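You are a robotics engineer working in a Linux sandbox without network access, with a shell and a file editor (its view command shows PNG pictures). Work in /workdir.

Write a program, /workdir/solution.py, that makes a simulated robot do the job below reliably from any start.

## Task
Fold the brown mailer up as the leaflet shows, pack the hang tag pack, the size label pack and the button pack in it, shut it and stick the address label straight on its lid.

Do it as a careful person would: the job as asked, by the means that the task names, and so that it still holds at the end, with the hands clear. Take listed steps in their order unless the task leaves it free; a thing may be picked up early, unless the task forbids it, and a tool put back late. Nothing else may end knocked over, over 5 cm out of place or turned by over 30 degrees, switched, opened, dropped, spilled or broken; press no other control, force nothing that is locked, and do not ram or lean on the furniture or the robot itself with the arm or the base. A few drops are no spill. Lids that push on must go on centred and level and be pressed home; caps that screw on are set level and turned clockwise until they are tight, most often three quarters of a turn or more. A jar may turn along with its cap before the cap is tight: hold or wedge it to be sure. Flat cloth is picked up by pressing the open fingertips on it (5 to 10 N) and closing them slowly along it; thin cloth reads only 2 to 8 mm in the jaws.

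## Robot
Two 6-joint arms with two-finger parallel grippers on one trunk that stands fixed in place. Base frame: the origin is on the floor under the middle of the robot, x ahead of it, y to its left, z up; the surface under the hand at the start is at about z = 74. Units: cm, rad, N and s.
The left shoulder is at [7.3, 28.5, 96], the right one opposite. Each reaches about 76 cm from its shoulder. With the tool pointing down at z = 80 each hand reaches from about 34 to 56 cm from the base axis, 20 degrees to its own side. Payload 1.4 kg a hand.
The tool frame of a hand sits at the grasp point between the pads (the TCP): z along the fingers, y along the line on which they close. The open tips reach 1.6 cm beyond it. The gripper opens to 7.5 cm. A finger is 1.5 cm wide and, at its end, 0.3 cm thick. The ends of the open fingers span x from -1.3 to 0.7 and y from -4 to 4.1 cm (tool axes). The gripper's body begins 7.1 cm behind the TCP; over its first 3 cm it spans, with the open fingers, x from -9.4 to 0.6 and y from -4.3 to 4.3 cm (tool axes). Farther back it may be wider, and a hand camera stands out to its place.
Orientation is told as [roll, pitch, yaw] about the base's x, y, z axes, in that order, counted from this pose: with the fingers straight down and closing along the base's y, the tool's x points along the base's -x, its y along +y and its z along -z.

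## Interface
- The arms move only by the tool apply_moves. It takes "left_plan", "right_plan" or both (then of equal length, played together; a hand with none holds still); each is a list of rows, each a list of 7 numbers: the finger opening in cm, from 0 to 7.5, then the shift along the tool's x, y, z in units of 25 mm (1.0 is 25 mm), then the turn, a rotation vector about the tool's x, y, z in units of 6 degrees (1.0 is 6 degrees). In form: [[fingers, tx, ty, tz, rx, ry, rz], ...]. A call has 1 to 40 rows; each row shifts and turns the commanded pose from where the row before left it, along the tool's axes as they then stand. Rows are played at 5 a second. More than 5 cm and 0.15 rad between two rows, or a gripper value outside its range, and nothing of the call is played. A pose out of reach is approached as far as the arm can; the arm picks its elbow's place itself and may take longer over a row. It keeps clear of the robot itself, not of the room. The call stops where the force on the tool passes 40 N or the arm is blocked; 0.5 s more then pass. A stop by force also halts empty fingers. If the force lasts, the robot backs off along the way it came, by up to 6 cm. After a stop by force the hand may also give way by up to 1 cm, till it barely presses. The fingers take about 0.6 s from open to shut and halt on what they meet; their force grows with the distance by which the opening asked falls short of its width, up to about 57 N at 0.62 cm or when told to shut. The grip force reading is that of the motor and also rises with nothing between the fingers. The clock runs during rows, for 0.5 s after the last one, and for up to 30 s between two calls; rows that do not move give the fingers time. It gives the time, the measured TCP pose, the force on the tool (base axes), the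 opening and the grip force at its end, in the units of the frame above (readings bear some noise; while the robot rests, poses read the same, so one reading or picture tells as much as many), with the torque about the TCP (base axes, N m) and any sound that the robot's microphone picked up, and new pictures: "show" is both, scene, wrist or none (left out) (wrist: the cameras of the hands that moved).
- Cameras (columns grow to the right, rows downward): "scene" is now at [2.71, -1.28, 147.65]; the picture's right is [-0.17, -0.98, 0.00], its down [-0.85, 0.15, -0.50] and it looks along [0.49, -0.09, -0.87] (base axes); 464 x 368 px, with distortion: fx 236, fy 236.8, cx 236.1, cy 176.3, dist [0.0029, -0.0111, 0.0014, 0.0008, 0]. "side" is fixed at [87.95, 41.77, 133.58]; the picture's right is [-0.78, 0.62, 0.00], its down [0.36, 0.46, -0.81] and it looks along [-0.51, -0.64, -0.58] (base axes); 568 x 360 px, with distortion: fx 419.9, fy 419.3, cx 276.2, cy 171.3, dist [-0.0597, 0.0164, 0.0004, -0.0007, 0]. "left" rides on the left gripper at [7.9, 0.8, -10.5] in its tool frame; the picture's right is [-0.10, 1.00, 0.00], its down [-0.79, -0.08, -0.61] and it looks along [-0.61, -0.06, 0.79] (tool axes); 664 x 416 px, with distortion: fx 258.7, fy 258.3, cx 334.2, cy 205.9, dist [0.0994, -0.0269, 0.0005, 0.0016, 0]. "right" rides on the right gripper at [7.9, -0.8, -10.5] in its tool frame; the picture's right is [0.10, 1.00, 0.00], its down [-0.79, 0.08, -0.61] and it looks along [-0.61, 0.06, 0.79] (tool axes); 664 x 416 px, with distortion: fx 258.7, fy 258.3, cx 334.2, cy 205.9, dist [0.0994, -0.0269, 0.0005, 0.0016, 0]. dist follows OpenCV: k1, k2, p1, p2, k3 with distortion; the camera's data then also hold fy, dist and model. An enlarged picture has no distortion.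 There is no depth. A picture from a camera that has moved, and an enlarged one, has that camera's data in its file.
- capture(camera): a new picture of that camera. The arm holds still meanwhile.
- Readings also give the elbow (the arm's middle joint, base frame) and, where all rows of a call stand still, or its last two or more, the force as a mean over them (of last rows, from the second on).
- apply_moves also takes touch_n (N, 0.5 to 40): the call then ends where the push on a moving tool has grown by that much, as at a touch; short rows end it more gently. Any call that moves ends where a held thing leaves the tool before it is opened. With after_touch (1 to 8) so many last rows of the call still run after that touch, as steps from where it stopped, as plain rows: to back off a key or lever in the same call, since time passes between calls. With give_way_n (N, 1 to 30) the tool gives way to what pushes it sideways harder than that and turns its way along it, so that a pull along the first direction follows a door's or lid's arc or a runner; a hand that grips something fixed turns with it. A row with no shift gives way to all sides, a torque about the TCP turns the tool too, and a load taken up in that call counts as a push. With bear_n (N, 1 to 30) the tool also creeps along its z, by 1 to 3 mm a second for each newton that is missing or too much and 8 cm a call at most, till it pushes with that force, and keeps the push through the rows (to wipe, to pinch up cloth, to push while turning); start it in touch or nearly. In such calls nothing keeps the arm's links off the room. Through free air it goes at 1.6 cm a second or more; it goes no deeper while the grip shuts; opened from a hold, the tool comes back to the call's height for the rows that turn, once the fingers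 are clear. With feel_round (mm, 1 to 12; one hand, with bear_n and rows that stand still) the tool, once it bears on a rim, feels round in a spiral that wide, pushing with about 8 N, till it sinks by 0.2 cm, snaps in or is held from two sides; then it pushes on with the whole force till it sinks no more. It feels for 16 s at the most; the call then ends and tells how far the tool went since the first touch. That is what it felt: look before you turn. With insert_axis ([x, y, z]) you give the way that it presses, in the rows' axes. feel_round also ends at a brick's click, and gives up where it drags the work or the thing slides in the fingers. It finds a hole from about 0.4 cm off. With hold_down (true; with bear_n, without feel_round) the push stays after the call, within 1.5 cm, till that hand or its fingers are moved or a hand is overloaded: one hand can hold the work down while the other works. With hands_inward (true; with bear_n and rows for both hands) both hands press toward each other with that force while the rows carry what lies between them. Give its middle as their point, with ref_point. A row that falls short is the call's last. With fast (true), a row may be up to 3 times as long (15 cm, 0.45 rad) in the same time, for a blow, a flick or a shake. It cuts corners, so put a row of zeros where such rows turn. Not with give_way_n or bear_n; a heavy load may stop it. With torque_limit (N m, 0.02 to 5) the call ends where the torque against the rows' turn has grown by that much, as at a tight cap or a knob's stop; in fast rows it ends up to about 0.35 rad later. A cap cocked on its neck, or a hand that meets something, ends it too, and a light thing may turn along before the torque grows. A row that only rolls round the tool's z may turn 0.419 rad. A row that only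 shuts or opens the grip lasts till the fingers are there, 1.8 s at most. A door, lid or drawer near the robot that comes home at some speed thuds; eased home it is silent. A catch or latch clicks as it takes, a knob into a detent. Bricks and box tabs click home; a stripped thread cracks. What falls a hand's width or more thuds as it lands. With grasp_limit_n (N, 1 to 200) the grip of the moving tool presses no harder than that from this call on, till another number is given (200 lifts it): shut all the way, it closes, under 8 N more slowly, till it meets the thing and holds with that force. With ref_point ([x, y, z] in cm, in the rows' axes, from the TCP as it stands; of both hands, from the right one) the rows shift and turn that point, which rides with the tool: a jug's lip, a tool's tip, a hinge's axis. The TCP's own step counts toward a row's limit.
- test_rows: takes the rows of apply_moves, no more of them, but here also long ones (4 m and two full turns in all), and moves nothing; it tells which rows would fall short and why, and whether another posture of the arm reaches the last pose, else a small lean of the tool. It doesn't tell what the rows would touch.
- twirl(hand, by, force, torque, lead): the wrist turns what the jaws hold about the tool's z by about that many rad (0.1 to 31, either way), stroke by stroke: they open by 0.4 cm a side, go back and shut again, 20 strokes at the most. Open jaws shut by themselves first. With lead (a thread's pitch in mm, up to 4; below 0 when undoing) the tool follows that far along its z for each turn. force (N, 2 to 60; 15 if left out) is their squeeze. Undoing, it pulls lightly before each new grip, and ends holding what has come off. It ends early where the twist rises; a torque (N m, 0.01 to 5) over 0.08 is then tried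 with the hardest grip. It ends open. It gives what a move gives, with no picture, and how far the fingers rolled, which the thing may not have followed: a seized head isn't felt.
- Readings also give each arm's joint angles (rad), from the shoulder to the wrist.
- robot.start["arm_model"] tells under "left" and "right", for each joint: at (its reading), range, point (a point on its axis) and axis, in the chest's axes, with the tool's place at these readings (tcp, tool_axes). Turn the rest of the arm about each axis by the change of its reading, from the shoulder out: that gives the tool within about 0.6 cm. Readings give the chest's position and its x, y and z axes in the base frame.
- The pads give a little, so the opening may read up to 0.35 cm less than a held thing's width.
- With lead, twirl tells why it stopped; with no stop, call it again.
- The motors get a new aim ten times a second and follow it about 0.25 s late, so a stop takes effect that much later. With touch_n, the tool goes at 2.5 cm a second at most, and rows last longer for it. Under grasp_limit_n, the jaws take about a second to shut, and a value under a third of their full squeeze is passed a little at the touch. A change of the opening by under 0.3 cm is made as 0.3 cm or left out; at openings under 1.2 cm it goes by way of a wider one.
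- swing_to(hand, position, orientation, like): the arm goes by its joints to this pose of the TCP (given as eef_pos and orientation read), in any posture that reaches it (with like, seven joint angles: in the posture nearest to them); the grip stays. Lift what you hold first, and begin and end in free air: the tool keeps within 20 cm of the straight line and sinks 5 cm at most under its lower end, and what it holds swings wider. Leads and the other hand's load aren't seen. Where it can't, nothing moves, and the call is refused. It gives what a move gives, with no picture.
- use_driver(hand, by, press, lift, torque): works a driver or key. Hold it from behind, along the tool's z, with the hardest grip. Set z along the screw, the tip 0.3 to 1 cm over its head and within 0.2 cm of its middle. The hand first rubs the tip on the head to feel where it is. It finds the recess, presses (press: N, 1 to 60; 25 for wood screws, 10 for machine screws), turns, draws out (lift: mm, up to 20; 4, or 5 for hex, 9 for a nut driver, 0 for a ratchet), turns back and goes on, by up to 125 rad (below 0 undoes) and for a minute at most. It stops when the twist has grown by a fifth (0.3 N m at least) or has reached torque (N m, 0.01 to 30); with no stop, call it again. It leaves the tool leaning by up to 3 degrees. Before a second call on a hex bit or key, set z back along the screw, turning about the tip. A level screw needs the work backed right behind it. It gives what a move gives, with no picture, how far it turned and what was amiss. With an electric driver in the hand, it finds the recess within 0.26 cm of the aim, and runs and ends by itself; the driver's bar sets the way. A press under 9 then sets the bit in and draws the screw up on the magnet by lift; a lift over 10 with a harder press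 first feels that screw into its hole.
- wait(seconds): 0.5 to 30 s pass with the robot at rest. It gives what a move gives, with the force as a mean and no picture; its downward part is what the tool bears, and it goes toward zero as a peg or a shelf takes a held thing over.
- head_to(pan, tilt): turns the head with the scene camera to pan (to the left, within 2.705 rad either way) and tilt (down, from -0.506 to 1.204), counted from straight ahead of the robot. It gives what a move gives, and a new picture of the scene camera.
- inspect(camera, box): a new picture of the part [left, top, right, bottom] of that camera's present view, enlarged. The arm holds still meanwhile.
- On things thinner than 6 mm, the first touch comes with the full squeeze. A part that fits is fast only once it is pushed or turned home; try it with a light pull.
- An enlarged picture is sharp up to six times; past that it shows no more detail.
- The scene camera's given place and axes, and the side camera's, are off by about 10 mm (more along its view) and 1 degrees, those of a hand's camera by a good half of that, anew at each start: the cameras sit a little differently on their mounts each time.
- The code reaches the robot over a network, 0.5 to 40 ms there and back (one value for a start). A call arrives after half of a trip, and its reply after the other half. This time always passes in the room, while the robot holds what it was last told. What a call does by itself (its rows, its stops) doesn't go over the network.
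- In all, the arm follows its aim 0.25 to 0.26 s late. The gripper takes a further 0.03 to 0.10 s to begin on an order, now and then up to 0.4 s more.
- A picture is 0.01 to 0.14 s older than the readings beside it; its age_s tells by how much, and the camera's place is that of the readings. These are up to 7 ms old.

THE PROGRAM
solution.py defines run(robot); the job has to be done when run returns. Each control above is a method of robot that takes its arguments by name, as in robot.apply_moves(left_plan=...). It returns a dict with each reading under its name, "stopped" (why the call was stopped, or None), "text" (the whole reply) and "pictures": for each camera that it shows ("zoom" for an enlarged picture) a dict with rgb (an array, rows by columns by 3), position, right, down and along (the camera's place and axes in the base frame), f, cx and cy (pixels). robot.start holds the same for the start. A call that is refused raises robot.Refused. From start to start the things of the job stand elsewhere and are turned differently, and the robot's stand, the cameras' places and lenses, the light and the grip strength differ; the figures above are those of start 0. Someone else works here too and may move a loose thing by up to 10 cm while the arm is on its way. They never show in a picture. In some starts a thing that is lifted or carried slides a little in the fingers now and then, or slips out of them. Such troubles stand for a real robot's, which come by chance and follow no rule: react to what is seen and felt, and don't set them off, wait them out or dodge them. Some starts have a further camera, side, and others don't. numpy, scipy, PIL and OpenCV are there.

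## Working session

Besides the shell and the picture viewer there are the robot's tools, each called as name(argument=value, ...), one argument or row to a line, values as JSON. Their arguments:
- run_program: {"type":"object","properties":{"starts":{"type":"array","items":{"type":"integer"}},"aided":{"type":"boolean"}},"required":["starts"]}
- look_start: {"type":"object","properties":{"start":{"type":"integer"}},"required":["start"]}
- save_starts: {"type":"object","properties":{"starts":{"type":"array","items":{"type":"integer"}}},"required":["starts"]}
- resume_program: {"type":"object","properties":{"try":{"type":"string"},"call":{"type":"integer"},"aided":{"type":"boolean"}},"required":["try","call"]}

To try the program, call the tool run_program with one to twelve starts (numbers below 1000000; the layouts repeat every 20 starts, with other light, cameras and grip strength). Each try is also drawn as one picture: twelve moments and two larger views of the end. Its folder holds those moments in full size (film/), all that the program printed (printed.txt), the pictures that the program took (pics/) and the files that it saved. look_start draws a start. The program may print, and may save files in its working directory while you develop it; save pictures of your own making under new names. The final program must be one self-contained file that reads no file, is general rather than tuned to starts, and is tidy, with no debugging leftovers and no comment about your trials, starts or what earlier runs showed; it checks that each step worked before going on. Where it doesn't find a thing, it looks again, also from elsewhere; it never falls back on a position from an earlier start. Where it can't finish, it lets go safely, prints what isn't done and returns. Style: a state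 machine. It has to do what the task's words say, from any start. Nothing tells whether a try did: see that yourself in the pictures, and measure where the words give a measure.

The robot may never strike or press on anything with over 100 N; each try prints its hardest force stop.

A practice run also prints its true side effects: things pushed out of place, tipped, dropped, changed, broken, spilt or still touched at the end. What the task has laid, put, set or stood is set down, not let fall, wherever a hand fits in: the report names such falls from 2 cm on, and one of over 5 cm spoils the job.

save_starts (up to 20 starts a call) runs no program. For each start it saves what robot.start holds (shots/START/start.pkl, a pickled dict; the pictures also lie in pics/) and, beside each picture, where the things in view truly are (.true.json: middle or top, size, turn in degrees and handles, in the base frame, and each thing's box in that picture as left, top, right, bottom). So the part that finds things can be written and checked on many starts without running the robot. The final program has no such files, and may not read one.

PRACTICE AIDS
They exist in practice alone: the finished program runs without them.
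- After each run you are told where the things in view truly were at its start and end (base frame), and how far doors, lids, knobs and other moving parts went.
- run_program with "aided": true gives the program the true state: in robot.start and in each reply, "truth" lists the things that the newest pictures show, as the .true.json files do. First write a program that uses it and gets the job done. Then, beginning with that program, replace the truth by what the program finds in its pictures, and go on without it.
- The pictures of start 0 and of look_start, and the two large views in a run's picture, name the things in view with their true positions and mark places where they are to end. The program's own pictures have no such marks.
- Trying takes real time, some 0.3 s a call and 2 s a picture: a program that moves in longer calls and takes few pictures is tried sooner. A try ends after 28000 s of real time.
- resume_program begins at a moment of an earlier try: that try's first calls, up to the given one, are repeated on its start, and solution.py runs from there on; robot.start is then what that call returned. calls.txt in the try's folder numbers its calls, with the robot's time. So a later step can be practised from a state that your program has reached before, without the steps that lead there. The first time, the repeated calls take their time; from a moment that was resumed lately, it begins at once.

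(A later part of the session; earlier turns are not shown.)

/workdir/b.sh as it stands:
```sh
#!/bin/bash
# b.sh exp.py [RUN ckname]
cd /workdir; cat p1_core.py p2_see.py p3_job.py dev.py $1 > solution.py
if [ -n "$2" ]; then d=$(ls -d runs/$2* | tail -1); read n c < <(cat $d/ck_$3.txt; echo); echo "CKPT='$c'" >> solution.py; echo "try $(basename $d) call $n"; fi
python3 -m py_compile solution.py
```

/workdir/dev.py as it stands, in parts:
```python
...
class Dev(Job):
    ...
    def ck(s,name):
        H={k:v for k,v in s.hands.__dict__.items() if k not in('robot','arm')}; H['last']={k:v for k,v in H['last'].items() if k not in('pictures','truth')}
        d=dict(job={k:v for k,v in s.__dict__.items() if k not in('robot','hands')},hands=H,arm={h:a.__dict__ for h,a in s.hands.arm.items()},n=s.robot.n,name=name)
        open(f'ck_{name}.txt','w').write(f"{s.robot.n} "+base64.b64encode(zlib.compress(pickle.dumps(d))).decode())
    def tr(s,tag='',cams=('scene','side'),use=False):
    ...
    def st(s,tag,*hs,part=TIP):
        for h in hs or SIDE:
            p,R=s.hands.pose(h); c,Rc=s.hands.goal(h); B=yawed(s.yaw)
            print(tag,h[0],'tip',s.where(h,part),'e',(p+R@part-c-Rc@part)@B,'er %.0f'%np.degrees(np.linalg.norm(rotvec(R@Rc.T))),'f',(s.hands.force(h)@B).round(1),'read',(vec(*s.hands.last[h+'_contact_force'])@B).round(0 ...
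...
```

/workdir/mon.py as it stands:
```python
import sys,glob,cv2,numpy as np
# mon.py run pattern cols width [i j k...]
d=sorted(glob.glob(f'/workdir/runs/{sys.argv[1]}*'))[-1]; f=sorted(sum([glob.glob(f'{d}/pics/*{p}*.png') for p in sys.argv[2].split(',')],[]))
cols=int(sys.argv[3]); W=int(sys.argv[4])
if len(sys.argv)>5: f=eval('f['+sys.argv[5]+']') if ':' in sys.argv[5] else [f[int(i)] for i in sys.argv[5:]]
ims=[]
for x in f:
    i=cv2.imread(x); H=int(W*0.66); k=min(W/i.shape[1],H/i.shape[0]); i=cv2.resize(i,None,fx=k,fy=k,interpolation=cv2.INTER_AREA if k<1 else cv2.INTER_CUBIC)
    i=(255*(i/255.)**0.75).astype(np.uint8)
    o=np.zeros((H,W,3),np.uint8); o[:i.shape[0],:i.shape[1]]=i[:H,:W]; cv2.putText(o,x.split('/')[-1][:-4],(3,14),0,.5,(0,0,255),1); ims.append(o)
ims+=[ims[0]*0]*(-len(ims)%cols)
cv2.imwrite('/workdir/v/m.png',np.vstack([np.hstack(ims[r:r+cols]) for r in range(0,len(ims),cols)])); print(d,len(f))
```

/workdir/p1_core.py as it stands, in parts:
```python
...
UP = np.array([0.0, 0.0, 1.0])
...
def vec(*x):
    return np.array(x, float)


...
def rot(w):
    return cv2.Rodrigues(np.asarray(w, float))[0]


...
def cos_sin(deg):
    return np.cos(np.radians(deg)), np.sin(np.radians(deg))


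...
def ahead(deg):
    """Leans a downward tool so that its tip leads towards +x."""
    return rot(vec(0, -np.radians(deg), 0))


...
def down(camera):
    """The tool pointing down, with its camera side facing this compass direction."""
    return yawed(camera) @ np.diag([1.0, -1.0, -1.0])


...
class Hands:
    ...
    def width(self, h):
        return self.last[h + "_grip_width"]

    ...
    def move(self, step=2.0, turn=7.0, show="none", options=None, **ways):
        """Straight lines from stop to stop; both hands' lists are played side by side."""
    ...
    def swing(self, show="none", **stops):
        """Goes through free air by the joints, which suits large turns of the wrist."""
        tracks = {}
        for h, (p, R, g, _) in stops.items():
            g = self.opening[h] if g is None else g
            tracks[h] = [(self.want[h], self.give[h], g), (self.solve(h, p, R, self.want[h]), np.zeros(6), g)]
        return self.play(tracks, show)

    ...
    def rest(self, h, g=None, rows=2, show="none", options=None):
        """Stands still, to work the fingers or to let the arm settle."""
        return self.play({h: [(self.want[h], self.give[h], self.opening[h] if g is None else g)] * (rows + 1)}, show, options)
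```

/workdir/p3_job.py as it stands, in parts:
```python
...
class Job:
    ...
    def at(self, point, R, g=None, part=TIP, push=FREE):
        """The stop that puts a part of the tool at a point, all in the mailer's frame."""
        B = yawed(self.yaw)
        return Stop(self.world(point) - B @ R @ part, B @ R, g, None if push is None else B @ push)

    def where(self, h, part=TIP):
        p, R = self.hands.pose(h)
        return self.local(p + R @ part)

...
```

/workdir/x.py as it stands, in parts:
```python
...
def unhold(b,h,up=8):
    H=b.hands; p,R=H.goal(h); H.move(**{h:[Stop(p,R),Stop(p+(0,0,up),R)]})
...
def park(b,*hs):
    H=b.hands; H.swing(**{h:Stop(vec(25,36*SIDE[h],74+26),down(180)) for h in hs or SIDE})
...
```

resume_program(
  try="048_start9",
  call=138,
  aided=true,
)

```text
start 9: the program ran to its end; ended at 196 s after 39 calls; force stops 0; side effects: parcel is still touched; parcel left back ear is still touched; picture: runs/050_start9/film.png
truly, at the start (base frame, cm): brown mailer middle [39.2, 0.7, 74.1], turned -84.0 degrees; hang tag pack middle [48.7, -31.8, 74.8], turned 155.0 degrees; brown mailer inside top [39.6, 0.7, 74.3], turned -84.0 degrees; size label pack middle [55.3, -17.5, 74.8], turned -117.0 degrees; button pack middle [30.2, -20.9, 74.8], turned -93.0 degrees; address label middle [50.1, 25.4, 81.5], turned -56.0 degrees; brown mailer left front ear middle [29.4, 10.7, 74.1], turned to -0.0 degrees (shut 90.0, open 0.0); brown mailer left outer wall middle [37.9, 12.6, 74.1], turned to -0.0 degrees (shut 90.0, open 0.0); brown mailer left wall top middle [37.5, 16.1, 74.1], turned to 0.0 degrees (shut 90.0, open 0.0); brown mailer right inner wall middle [41.2, -18.1, 74.1], turned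 to 0.0 degrees (shut 90.0, open 0.0); brown mailer front wall middle [30.4, -0.2, 74.1], turned to 0.0 degrees (shut 90.0, open 0.0); brown mailer left inner wall middle [37.1, 19.5, 74.1], turned to 0.0 degrees (shut 90.0, open 0.0); brown mailer right front ear middle [31.7, -11.2, 74.1], turned to -0.0 degrees (shut 90.0, open 0.0); brown mailer right wall top middle [40.8, -14.7, 74.1], turned to 0.0 degrees (shut 90.0, open 0.0); brown mailer right outer wall middle [40.4, -11.2, 74.1], turned to -0.0 degrees (shut 90.0, open 0.0); brown mailer left back ear middle [46.6, 12.5, 74.1], turned to 0.0 degrees (shut 90.0, open 0.0)
truly, at the end (base frame, cm): brown mailer middle [35.8, -5.2, 74.1], turned -90.0 degrees; hang tag pack middle [48.7, -31.8, 74.8], turned 155.0 degrees; brown mailer inside top [36.2, -5.2, 74.3], turned -90.0 degrees; size label pack middle [55.4, -22.9, 74.8], turned -112.0 degrees; button pack middle [28.1, -23.7, 74.8], turned -94.0 degrees; address label middle [50.1, 25.4, 81.5], turned -56.0 degrees; brown mailer left back ear middle [44.6, 5.5, 75.2], turned to 24.4 degrees (shut 90.0, open 0.0); brown mailer right outer wall middle [35.8, -17.2, 74.1], turned to 0.0 degrees (shut 90.0, open 0.0); brown mailer left wall top middle [35.9, 10.3, 74.2], turned to 0.2 degrees (shut 90.0, open 0.0); brown mailer left outer wall middle [35.9, 6.8, 74.2], turned to 0.1 degrees (shut 90.0, open 0.0); brown mailer right back ear middle [44.5, -13.7, 76.7], turned to 89.9 degrees (shut 90.0, open 0.0); brown mailer left inner wall middle [35.9, 13.7, 74.2], turned to -0.0 degrees (shut 90.0, open 0.0); brown mailer right wall top middle [35.8, -20.7, 74.2], turned to 0.3 degrees (shut 90.0, open 0.0); brown mailer back wall middle [44.7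, -5.2, 74.1], turned to 0.0 degrees (shut 90.0, open 0.0); brown mailer right front ear middle [27.1, -16.2, 74.2], turned to 0.5 degrees (shut 90.0, open 0.0); brown mailer left lid wing middle [53.4, 4.8, 74.2], turned to 0.2 degrees (shut 90.0, open 0.0)
truly, parts that move: brown mailer left front ear turns from 90 (shut) to 0 (open) degrees: -0 at the start, -0 to -0 on the way, 0 at the end; brown mailer left outer wall turns from 90 (shut) to 0 (open) degrees: -0 at the start, -0 to 0.1 on the way, 0.1 at the end; brown mailer left wall top turns from 90 (shut) to 0 (open) degrees: 0 at the start, 0 to 0.2 on the way, 0.2 at the end; brown mailer right inner wall turns from 90 (shut) to 0 (open) degrees: 0 at the start, 0 to 0.1 on the way, 0.1 at the end; brown mailer front wall turns from 90 (shut) to 0 (open) degrees: 0 at the start, 0 to 0.1 on the way, 0.1 at the end; brown mailer left inner wall turns from 90 (shut) to 0 (open) degrees: 0 at the start, 0 to 0 on the way, -0 at the end; brown mailer right front ear turns from 90 (shut) to 0 (open) degrees: -0 at the start, -0 to 0.5 on the way, 0.5 at the end; brown mailer right wall top turns from 90 (shut) to 0 (open) degrees: 0 at the start, 0 to 0.3 on the way, 0.3 at the end
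in l tip [ 8.5  14.94  0.56] e [0.14 1.76 0.13] er 3 f [ 7.  -9.3 -9.6] read [-8. 12. 17.] g 0.0
26 l tip [ 8.43 13.2   0.94] e [0.08 0.19 0.09] er 1 f [ 0.9 -3.6 -1.1] read [-1.  2.  1.] g 0.0
>>  ([35.8, -5.2, 74.1], 0.0, 0) lbe=19 rbe=90
36 l tip [ 8.43 13.24  0.82] e [ 0.07  0.67 -0.81] er 2 f [-2.8  0.   4.2] read [0. 2. 0.] g 0.0
>>  ([35.8, -5.2, 74.1], 0.0, 0) lbe=16 rbe=90
50 l tip [ 8.37 13.02  1.25] e [ 0.01  1.27 -1.32] er 3 f [-3.8 -0.3  5.6] read [-1.  4.  1.] g 0.0
>>  ([35.8, -5.2, 74.1], 0.0, 0) lbe=22 rbe=90
65 l tip [ 8.36 12.87  1.58] e [ 0.    2.24 -1.75] er 5 f [-2.4 -3.   4.2] read [-1.  6.  2.] g 0.0
>>  ([35.8, -5.2, 74.1], 0.0, 0) lbe=26 rbe=90
80 l tip [ 8.36 12.82  1.49] e [ 0.01  3.27 -2.24] er 8 f [-2.6 -5.2  3.8] read [-0.  9.  3.] g 0.0
>>  ([35.8, -5.2, 74.1], 0.0, 0) lbe=24 rbe=90
```

```bash
cd /workdir && python3 mon.py 050 zoom,left 4 440
```

```text
/workdir/runs/050_start9 12
```

View /workdir/v/m.png

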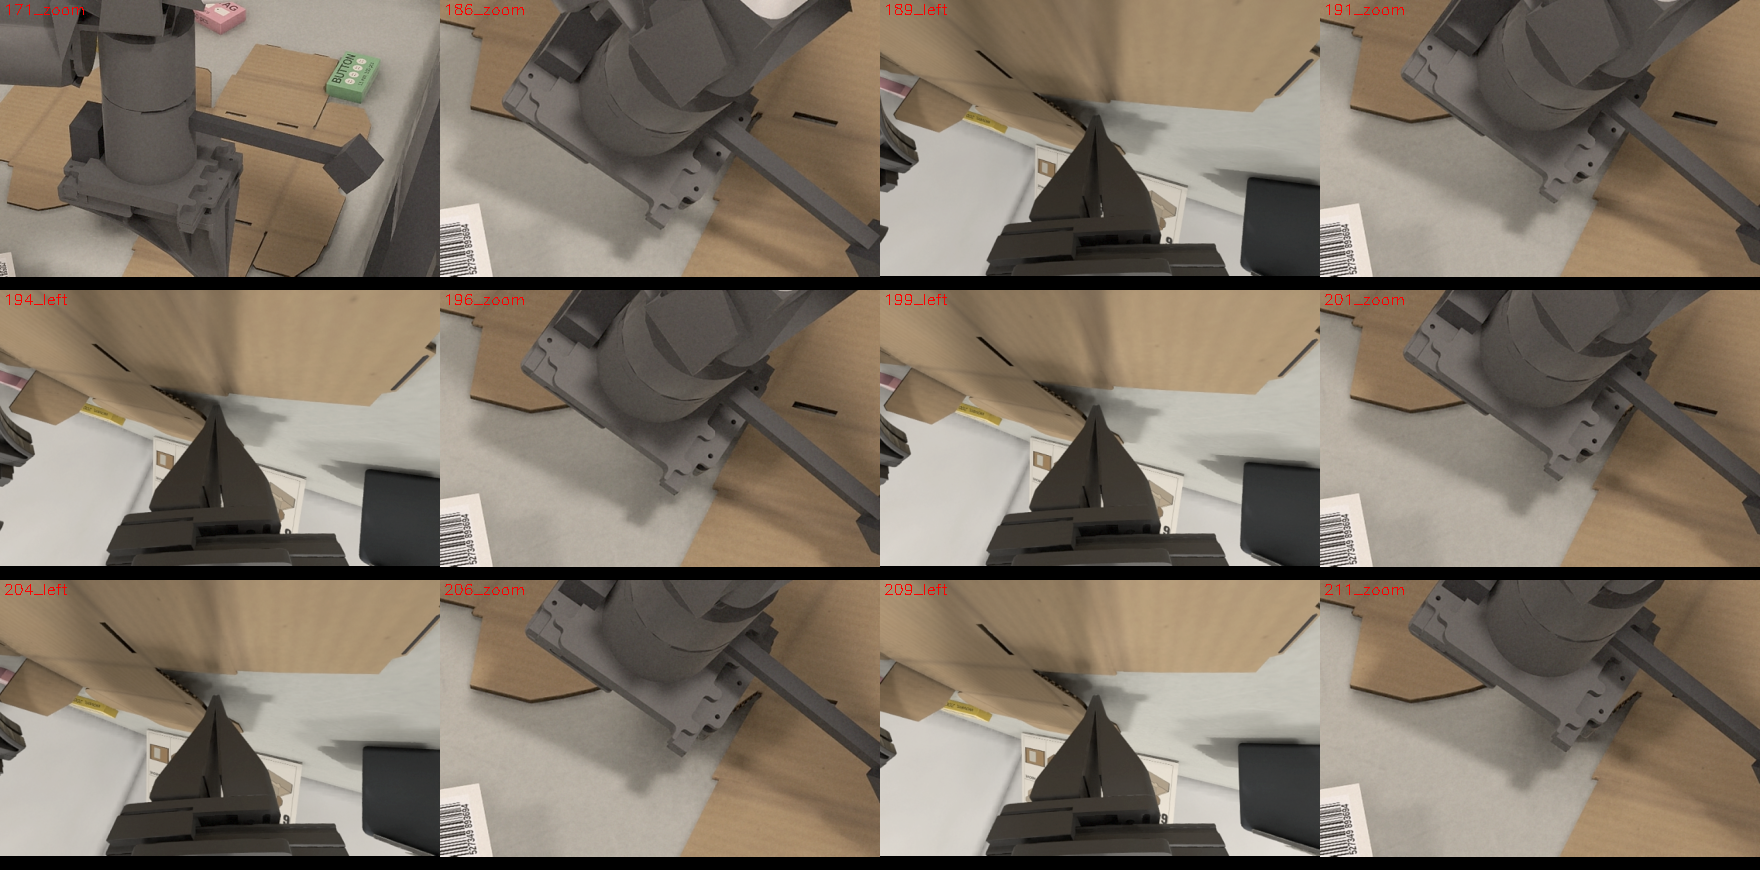

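```bash
cd /workdir
cat >> xl.py <<'EOF'
def stroke(b,h,hinge,out,L,R,th,top,press=17,limit=7,x=.6,first=False):
    H=b.hands; hinge=vec(*hinge,.3); out=vec(*out,0); s=-np.sign(R[:,1]@out); A=lambda g:vec(x,s*g/2,1.6); ax=np.cross(out,UP); dn=vec(0,0,-press)
    p=hinge-(7.5-L*cos_sin(th)[0]-.6)*out; R0=rot(ax*np.radians(-1))@R; hc=L*cos_sin(th)[1]
    if first: H.swing(**{h:b.at(p+(0,0,hc+3),R0,7.5,A(7.5))})
    H.move(**{h:[b.at(p+(0,0,.6),R0,7.5,A(7.5)),b.at(p,R0,7.5,A(7.5)),b.at(p,R0,7.5,A(7.5),dn)]})
    H.rest(h,0,1,options=dict(grasp_limit_n=limit)); g=H.width(h); p1=b.where(h,A(g)); b.dz=p1[2]-.25; p1[2]=.3; d=(hinge-p1)@out
    print('  shut g',g,'d %.2f'%d,'dz %.2f'%b.dz,'th %.0f'%np.degrees(np.arccos(min(1,(g-d)/L))),'(%.0f)'%th); d=g-L*cos_sin(th)[0]
    way=[]
    for a in np.linspace(0,top,int(top/6)+1)[1:]:
        c,sn=cos_sin(a); gp=d*c+np.sqrt(L*L-(d*sn+hc)**2); way.append(b.at(p1,rot(ax*np.radians(a))@R,0,A(gp),dn))
    H.move(**{h:way}); print('  pred g %.2f'%gp,'peak %.0f'%(top+np.degrees(np.arcsin((d*sn+hc)/L))),'got',H.width(h),b.where(h,A(H.width(h)))-p1); b.tr('',[h])
    H.move(options=dict(grasp_limit_n=200),**{h:[b.at(p1,rot(ax*np.radians(top*.7))@R,7.5,A((gp+7.5)/2),dn/2),b.at(p+(0,0,.6),rot(ax*np.radians(top*.4))@R,7.5,A(7.5))]})
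EOF
cat > x1.py <<'EOF'
TEST=1
def run(robot):
    b=Dev(robot); H=b.hands; h='left'; b.folds['left back ear']=26; b.folds['front']=23
    for i in range(3):
        th=b.folds['left back ear']
        if th>42: break
        stroke(b,h,(8.3,8.5),(0,1),5.15,ahead(25)@down(180),th,36,first=i==0); b.tr('rest',[h],True)
    unhold(b,h); park(b,h); h='right'
    for i in range(3):
        th=b.folds['front']
        if th>42: break
        stroke(b,h,(-5.67,-3),(-1,0),6.18,down(270),th,34,limit=10,first=i==0); b.tr('rest',[h],True)
    unhold(b,h); b.ck('pried')
EOF
cat xl.py x1.py > x.py; ./b.sh x.py 049 F
```

```text
try 049_start9 call 198
```

resume_program(
  try="049_start9",
  call=198,
  aided=true,
)

```text
start 9: the program ran to its end; ended at 343 s after 70 calls; force stops 1, the hardest at 40 N; side effects: none; picture: runs/051_start9/film.png
truly, at the start (base frame, cm): brown mailer middle [39.2, 0.7, 74.1], turned -84.0 degrees; hang tag pack middle [48.7, -31.8, 74.8], turned 155.0 degrees; brown mailer inside top [39.6, 0.7, 74.3], turned -84.0 degrees; size label pack middle [55.3, -17.5, 74.8], turned -117.0 degrees; button pack middle [30.2, -20.9, 74.8], turned -93.0 degrees; address label middle [50.1, 25.4, 81.5], turned -56.0 degrees; brown mailer left front ear middle [29.4, 10.7, 74.1], turned to -0.0 degrees (shut 90.0, open 0.0); brown mailer left outer wall middle [37.9, 12.6, 74.1], turned to -0.0 degrees (shut 90.0, open 0.0); brown mailer left wall top middle [37.5, 16.1, 74.1], turned to 0.0 degrees (shut 90.0, open 0.0); brown mailer right inner wall middle [41.2, -18.1, 74.1], turned to 0.0 degrees (shut 90.0, open 0.0); brown mailer front wall middle [30.4, -0.2, 74.1], turned to 0.0 degrees (shut 90.0, open 0.0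); brown mailer left inner wall middle [37.1, 19.5, 74.1], turned to 0.0 degrees (shut 90.0, open 0.0); brown mailer right front ear middle [31.7, -11.2, 74.1], turned to -0.0 degrees (shut 90.0, open 0.0); brown mailer right wall top middle [40.8, -14.7, 74.1], turned to 0.0 degrees (shut 90.0, open 0.0); brown mailer right outer wall middle [40.4, -11.2, 74.1], turned to -0.0 degrees (shut 90.0, open 0.0); brown mailer left back ear middle [46.6, 12.5, 74.1], turned to 0.0 degrees (shut 90.0, open 0.0)
truly, at the end (base frame, cm): brown mailer middle [36.2, -10.4, 74.2], turned -95.0 degrees; hang tag pack middle [48.6, -32.0, 74.8], turned 152.0 degrees; brown mailer inside top [36.6, -10.4, 74.3], turned -95.0 degrees; size label pack middle [56.5, -29.6, 74.8], turned -81.0 degrees; button pack middle [24.2, -28.6, 74.8], turned -84.0 degrees; address label middle [50.1, 25.4, 81.5], turned -56.0 degrees; brown mailer front wall middle [27.6, -9.7, 75.1], turned to 17.5 degrees (shut 90.0, open 0.0); brown mailer right front ear middle [26.8, -20.6, 75.1], turned to 0.7 degrees (shut 90.0, open 0.0); brown mailer left front ear middle [28.7, 1.3, 75.0], turned to 0.2 degrees (shut 90.0, open 0.0); brown mailer right outer wall middle [35.2, -22.3, 74.2], turned to 0.0 degrees (shut 90.0, open 0.0); brown mailer left outer wall middle [37.2, 1.6, 74.2], turned to 0.1 degrees (shut 90.0, open 0.0); brown mailer right wall top middle [34.9, -25.8, 74.2], turned to 0.1 degrees (shut 90.0, open 0.0); brown mailer left wall top middle [37.5, 5.0, 74.2], turned to -0.0 degrees (shut 90.0, open 0.0); brown mailer right back ear middle [44.2, -19.6, 76.7], turned to 89.5 degrees (shut 90.0, open 0.0); brown mailer back wall middle [45.0, -11.1, 74.2], turned to -0.6 degrees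 (shut 90.0, open 0.0); brown mailer right inner wall middle [34.6, -29.2, 74.2], turned to 0.0 degrees (shut 90.0, open 0.0)
truly, parts that move: brown mailer left front ear turns from 90 (shut) to 0 (open) degrees: -0 at the start, -0 to 0.2 on the way, 0.2 at the end; brown mailer left outer wall turns from 90 (shut) to 0 (open) degrees: -0 at the start, -0 to 1.7 on the way, 0.1 at the end; brown mailer left wall top turns from 90 (shut) to 0 (open) degrees: 0 at the start, 0 to 0.2 on the way, -0 at the end; brown mailer right inner wall turns from 90 (shut) to 0 (open) degrees: 0 at the start, 0 to 0.1 on the way, 0 at the end; brown mailer front wall turns from 90 (shut) to 0 (open) degrees: 0 at the start, 0 to 53.2 on the way, 17.5 at the end; brown mailer left inner wall turns from 90 (shut) to 0 (open) degrees: 0 at the start, -0.1 to 0 on the way, -0 at the end; brown mailer right front ear turns from 90 (shut) to 0 (open) degrees: -0 at the start, -0 to 0.8 on the way, 0.7 at the end; brown mailer right wall top turns from 90 (shut) to 0 (open) degrees: 0 at the start, 0 to 0.3 on the way, 0.1 at the end
  shut g 0.0 d 1.14 dz -0.37 th 103 (26)
  pred g 1.38 peak 31 got 0.0 [ 1.44 -1.91  0.56]
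>>  ([35.9, -5.7, 74.2], 0.0, 0) lbe=10 rbe=90
>> rest ([35.8, -7.5, 74.2], -2.0, 0) lbe=11 rbe=90
  shut g 0.0 d 0.72 dz -0.41 th 98 (11)
  pred g 0.64 peak 13 got 0.0 [ 1.96 -2.85  0.85]
>>  ([35.6, -7.8, 74.2], -1.0, 0) F=23 lbe=10 rbe=90 lid=1
>> rest ([35.5, -8.5, 74.2], -2.0, 0) lbe=10 rbe=90
  shut g 0.0 d 0.25 dz -0.38 th 93 (10)
  pred g 0.61 peak 12 got 0.0 [ 1.92 -2.83  0.84]
>>  ([35.2, -8.9, 74.2], -1.0, 0) F=23 rbe=90
>> rest ([34.9, -11.6, 74.2], -3.0, 0) lbe=10 rbe=90
   SHORT 238 (row 3: the arm would meet the robot's body; short by 1.7 cm and 0.0 rad; another posture of the arm reaches the last pose)
  shut g 0.0 d -4.28 dz 0.29 th 46 (23)
  pred g 1.42 peak 27 got 0.0 [-0.3   0.33  0.33]
>>  ([32.7, -11.2, 75.1], -1.0, 9) F=9 B=-2 rfe=1 lbe=10 rbe=90 lo=2 ro=2
>> rest ([35.2, -11.3, 74.2], -1.0, 1) F=12 B=-1 rfe=1 rbe=90
   SHORT 248 (row 6: the arm would meet the robot's body; short by 0.4 cm and 0.017 rad; no clear posture reaches the last pose from here; it d
  shut g 0.0 d -4.46 dz 0.32 th 44 (12)
  pred g 0.81 peak 14 got 0.0 [-0.59  0.51  0.33]
>>  ([32.0, -11.1, 75.1], -1.0, 9) F=9 B=-1 rfe=1 lbe=10 rbe=90 lo=2 ro=2
>> rest ([33.7, -10.7, 74.2], 0.0, 0) F=18 rfe=1 rbe=90
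   SHORT 258 (row 4: the arm would meet the robot's body; short by 0.5 cm and 0.0 rad; no clear posture reaches the last pose from here; it doe
  shut g 0.0 d -4.60 dz 1.57 th 42 (18)
  pred g 1.14 peak 21 got 0.0 [0.1  2.16 0.38]
>>  ([34.1, -10.4, 75.3], -5.0, 12) F=12 rfe=1 rbe=90
>> rest ([36.2, -10.4, 74.2], -5.0, 0) F=18 rfe=1 rbe=90
```

```bash
cd /workdir && ls runs/051*/pics | grep png | tail -14 | tr '\n' ' '; python3 mon.py 051 left,right 4 440 -12:-4; grep -n "" runs/051*/calls.txt | sed -n 196,214p
```

```text
238_zoom.png 248_left.png 251_left.png 259_left.png 262_left.png 269_left.png 272_left.png 286_right.png 290_right.png 297_right.png 300_right.png 308_right.png 311_right.png /workdir/runs/051_start9 8
196:196 264.9 s capture
197:197 264.9 s capture
198:198 265.0 s inspect
199:199 265.0 s test_rows
200:200 268.2 s apply_moves
201:201 268.2 s test_rows
202:202 270.3 s apply_moves
203:203 270.4 s test_rows
204:204 275.9 s apply_moves
205:205 275.9 s test_rows
206:206 277.9 s apply_moves
207:207 277.9 s capture
208:208 278.0 s test_rows
209:209 279.5 s apply_moves
210:210 279.5 s capture
211:211 279.6 s test_rows
212:212 281.7 s apply_moves
213:213 281.7 s test_rows
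214:214 287.3 s apply_moves
```

View /workdir/v/m.png

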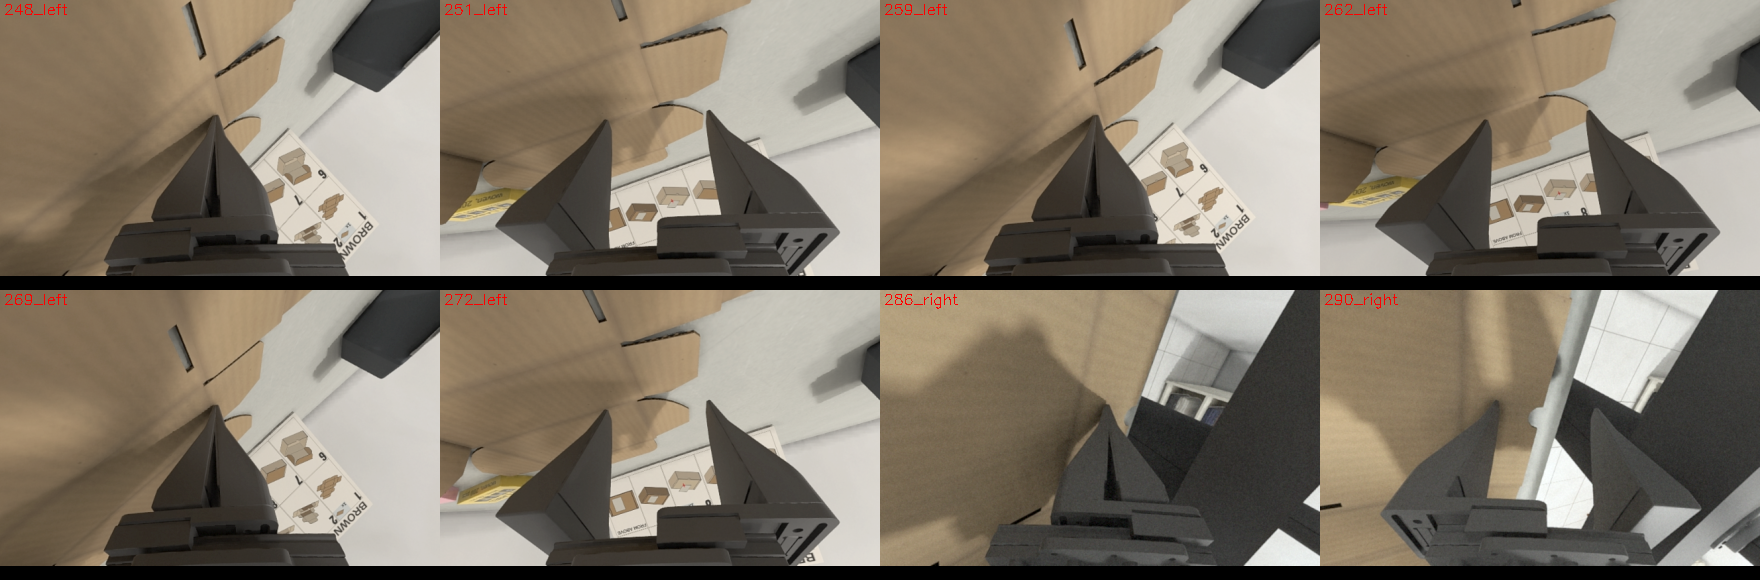

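```bash
cd /workdir && cat > x1.py <<'EOF'
def run(robot):
    b=Dev(robot); H=b.hands; h='left'; print(b.centre,b.yaw,b.gauge); b.tr('',use=True); print(b.centre,b.yaw)
    hinge=vec(8.3,8.5,.3); out=vec(0,1,0); L=5.15; R=ahead(25)@down(180); th=26
    s=-np.sign(R[:,1]@out); A=lambda g:vec(.6,s*g/2,1.6); ax=np.cross(out,UP); dn=vec(0,0,-17)
    p=hinge-(7.5-L*cos_sin(th)[0]-.6)*out; R0=rot(ax*np.radians(-1))@R
    H.swing(**{h:b.at(p+(0,0,5),R0,7.5,A(7.5))}); b.st('over',h,part=A(7.5)); b.tr('',[h])
    H.move(**{h:[b.at(p+(0,0,.6),R0,7.5,A(7.5)),b.at(p,R0,7.5,A(7.5))]}); b.st('down',h,part=A(7.5)); b.tr('',[h])
    H.move(**{h:b.at(p,R0,7.5,A(7.5),dn)}); b.st('press',h,part=A(7.5)); b.tr('',[h])
    H.rest(h,6,1,options=dict(grasp_limit_n=7)); b.st('6',h,part=A(H.width(h))); b.tr('',[h])
    H.rest(h,4,1,options=dict(grasp_limit_n=7)); b.st('4',h,part=A(H.width(h))); b.tr('',[h])
    H.rest(h,0,1,options=dict(grasp_limit_n=7)); b.st('0',h,part=A(H.width(h))); b.tr('',[h])
EOF
cat xl.py x1.py > x.py; ./b.sh x.py 049 F
```

```text
try 049_start9 call 198
```

resume_program(
  try="049_start9",
  call=198,
  aided=true,
)

```text
start 9: the program ran to its end; ended at 278 s after 14 calls; force stops 0; side effects: parcel back is still touched; picture: runs/052_start9/film.png
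truly, at the start (base frame, cm): brown mailer middle [39.2, 0.7, 74.1], turned -84.0 degrees; hang tag pack middle [48.7, -31.8, 74.8], turned 155.0 degrees; brown mailer inside top [39.6, 0.7, 74.3], turned -84.0 degrees; size label pack middle [55.3, -17.5, 74.8], turned -117.0 degrees; button pack middle [30.2, -20.9, 74.8], turned -93.0 degrees; address label middle [50.1, 25.4, 81.5], turned -56.0 degrees; brown mailer left front ear middle [29.4, 10.7, 74.1], turned to -0.0 degrees (shut 90.0, open 0.0); brown mailer left outer wall middle [37.9, 12.6, 74.1], turned to -0.0 degrees (shut 90.0, open 0.0); brown mailer left wall top middle [37.5, 16.1, 74.1], turned to 0.0 degrees (shut 90.0, open 0.0); brown mailer right inner wall middle [41.2, -18.1, 74.1], turned to 0.0 degrees (shut 90.0, open 0.0); brown mailer front wall middle [30.4, -0.2, 74.1], turned to 0.0 degrees (shut 90.0, open 0.0); brown mailer left inner wall middle [37.1, 19.5, 74.1], turned to 0.0 degrees (shut 90.0, open 0.0); brown mailer right front ear middle [31.7, -11.2, 74.1], turned to -0.0 degrees (shut 90.0, open 0.0); brown mailer right wall top middle [40.8, -14.7, 74.1], turned to 0.0 degrees (shut 90.0, open 0.0); brown mailer right outer wall middle [40.4, -11.2, 74.1], turned to -0.0 degrees (shut 90.0, open 0.0); brown mailer left back ear middle [46.6, 12.5, 74.1], turned to 0.0 degrees (shut 90.0, open 0.0)
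truly, at the end (base frame, cm): brown mailer middle [36.0, -5.8, 74.2], turned -90.0 degrees; hang tag pack middle [48.7, -31.8, 74.8], turned 155.0 degrees; brown mailer inside top [36.4, -5.8, 74.3], turned -90.0 degrees; size label pack middle [55.4, -23.7, 74.8], turned -111.0 degrees; button pack middle [27.8, -23.8, 74.8], turned -90.0 degrees; address label middle [50.1, 25.4, 81.5], turned -56.0 degrees; brown mailer left back ear middle [44.7, 5.1, 74.6], turned to 10.4 degrees (shut 90.0, open 0.0); brown mailer back wall middle [44.8, -5.9, 74.1], turned to -0.0 degrees (shut 90.0, open 0.0); brown mailer left lid wing middle [53.5, 4.1, 74.2], turned to 0.4 degrees (shut 90.0, open 0.0); brown mailer left outer wall middle [36.1, 6.2, 74.2], turned to 0.2 degrees (shut 90.0, open 0.0); brown mailer lid middle [53.4, -5.9, 74.2], turned to 0.8 degrees (shut 90.0, open 0.0); brown mailer left wall top middle [36.1, 9.7, 74.2], turned to -0.0 degrees (shut 90.0, open 0.0); brown mailer left inner wall middle [36.1, 13.1, 74.2], turned to -0.1 degrees (shut 90.0, open 0.0); brown mailer right back ear middle [44.6, -14.4, 76.7], turned to 89.8 degrees (shut 90.0, open 0.0); brown mailer left front ear middle [27.6, 5.3, 75.3], turned to 0.0 degrees (shut 90.0, open 0.0); brown mailer tuck flap middle [61.7, -6.0, 74.3], turned to -0.0 degrees (shut 90.0, open 0.0)
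truly, parts that move: brown mailer left front ear turns from 90 (shut) to 0 (open) degrees: -0 at the start, -0 to -0 on the way, 0 at the end; brown mailer left outer wall turns from 90 (shut) to 0 (open) degrees: -0 at the start, -0 to 0.2 on the way, 0.2 at the end; brown mailer left wall top turns from 90 (shut) to 0 (open) degrees: 0 at the start, 0 to 0 on the way, -0 at the end; brown mailer right inner wall turns from 90 (shut) to 0 (open) degrees: 0 at the start, 0 to 0 on the way, 0 at the end; brown mailer front wall turns from 90 (shut) to 0 (open) degrees: 0 at the start, 0 to 22.8 on the way, 22.8 at the end; brown mailer left inner wall turns from 90 (shut) to 0 (open) degrees: 0 at the start, -0.1 to 0 on the way, -0.1 at the end; brown mailer right front ear turns from 90 (shut) to 0 (open) degrees: -0 at the start, -0 to 0.5 on the way, 0.5 at the end; brown mailer right wall top turns from 90 (shut) to 0 (open) degrees: 0 at the start, 0 to 0.2 on the way, 0.2 at the end
[37.26 -3.8  74.  ] -1.2042231209626948 (array([0.96, 1.5 , 0.  ]), np.float64(0.7957768790373052))
>>  ([36.3, -5.3, 74.1], -2.0, 0) rbe=90
[37.26 -3.8  74.  ] -1.2042231209626948
over l tip [8.62 2.71 6.23] e [ 0.32 -3.51  0.93] er 6 f [0.  2.2 0.1] read [-3.  3. -0.] g 7.49
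>>  ([36.3, -5.3, 74.1], -2.0, 0) F=23 lbe=26 rbe=90
down l tip [8.97 2.41 1.46] e [ 0.66 -3.82  1.16] er 6 f [ 0.4  2.1 -0.2] read [-1.  0.  1.] g 7.49
>>  ([36.3, -5.3, 74.1], -2.0, 0) lbe=22 rbe=90
press l tip [8.03 2.86 0.  ] e [-0.27 -3.37 -0.3 ] er 6 f [ -0.3   2.  -12.7] read [ 0. -2. 14.] g 7.46
>>  ([36.2, -5.3, 74.2], 0.0, 0) rbe=90
6 l tip [ 8.18  4.06 -0.14] e [-0.12 -2.94 -0.42] er 6 f [ -0.    1.2 -13.2] read [-1.  0. 14.] g 5.95
>>  ([36.2, -5.4, 74.2], 0.0, 0) rbe=90
4 l tip [ 8.31  5.31 -0.13] e [ 0.01 -2.72 -0.4 ] er 6 f [ -0.1   1.  -13.5] read [-1.  0. 14.] g 3.9
>>  ([36.1, -5.6, 74.2], 0.0, 0) rbe=90
0 l tip [ 8.54  7.45 -0.13] e [ 0.24 -2.53 -0.37] er 5 f [ -0.1   1.1 -13.6] read [ 1. -1. 14.] g 0.0
>>  ([36.0, -5.8, 74.2], 0.0, 0) lbe=10 rbe=90 lid=1
```

```bash
cd /workdir && python3 mon.py 052 left 3 560 -6:
```

```text
/workdir/runs/052_start9 6
```

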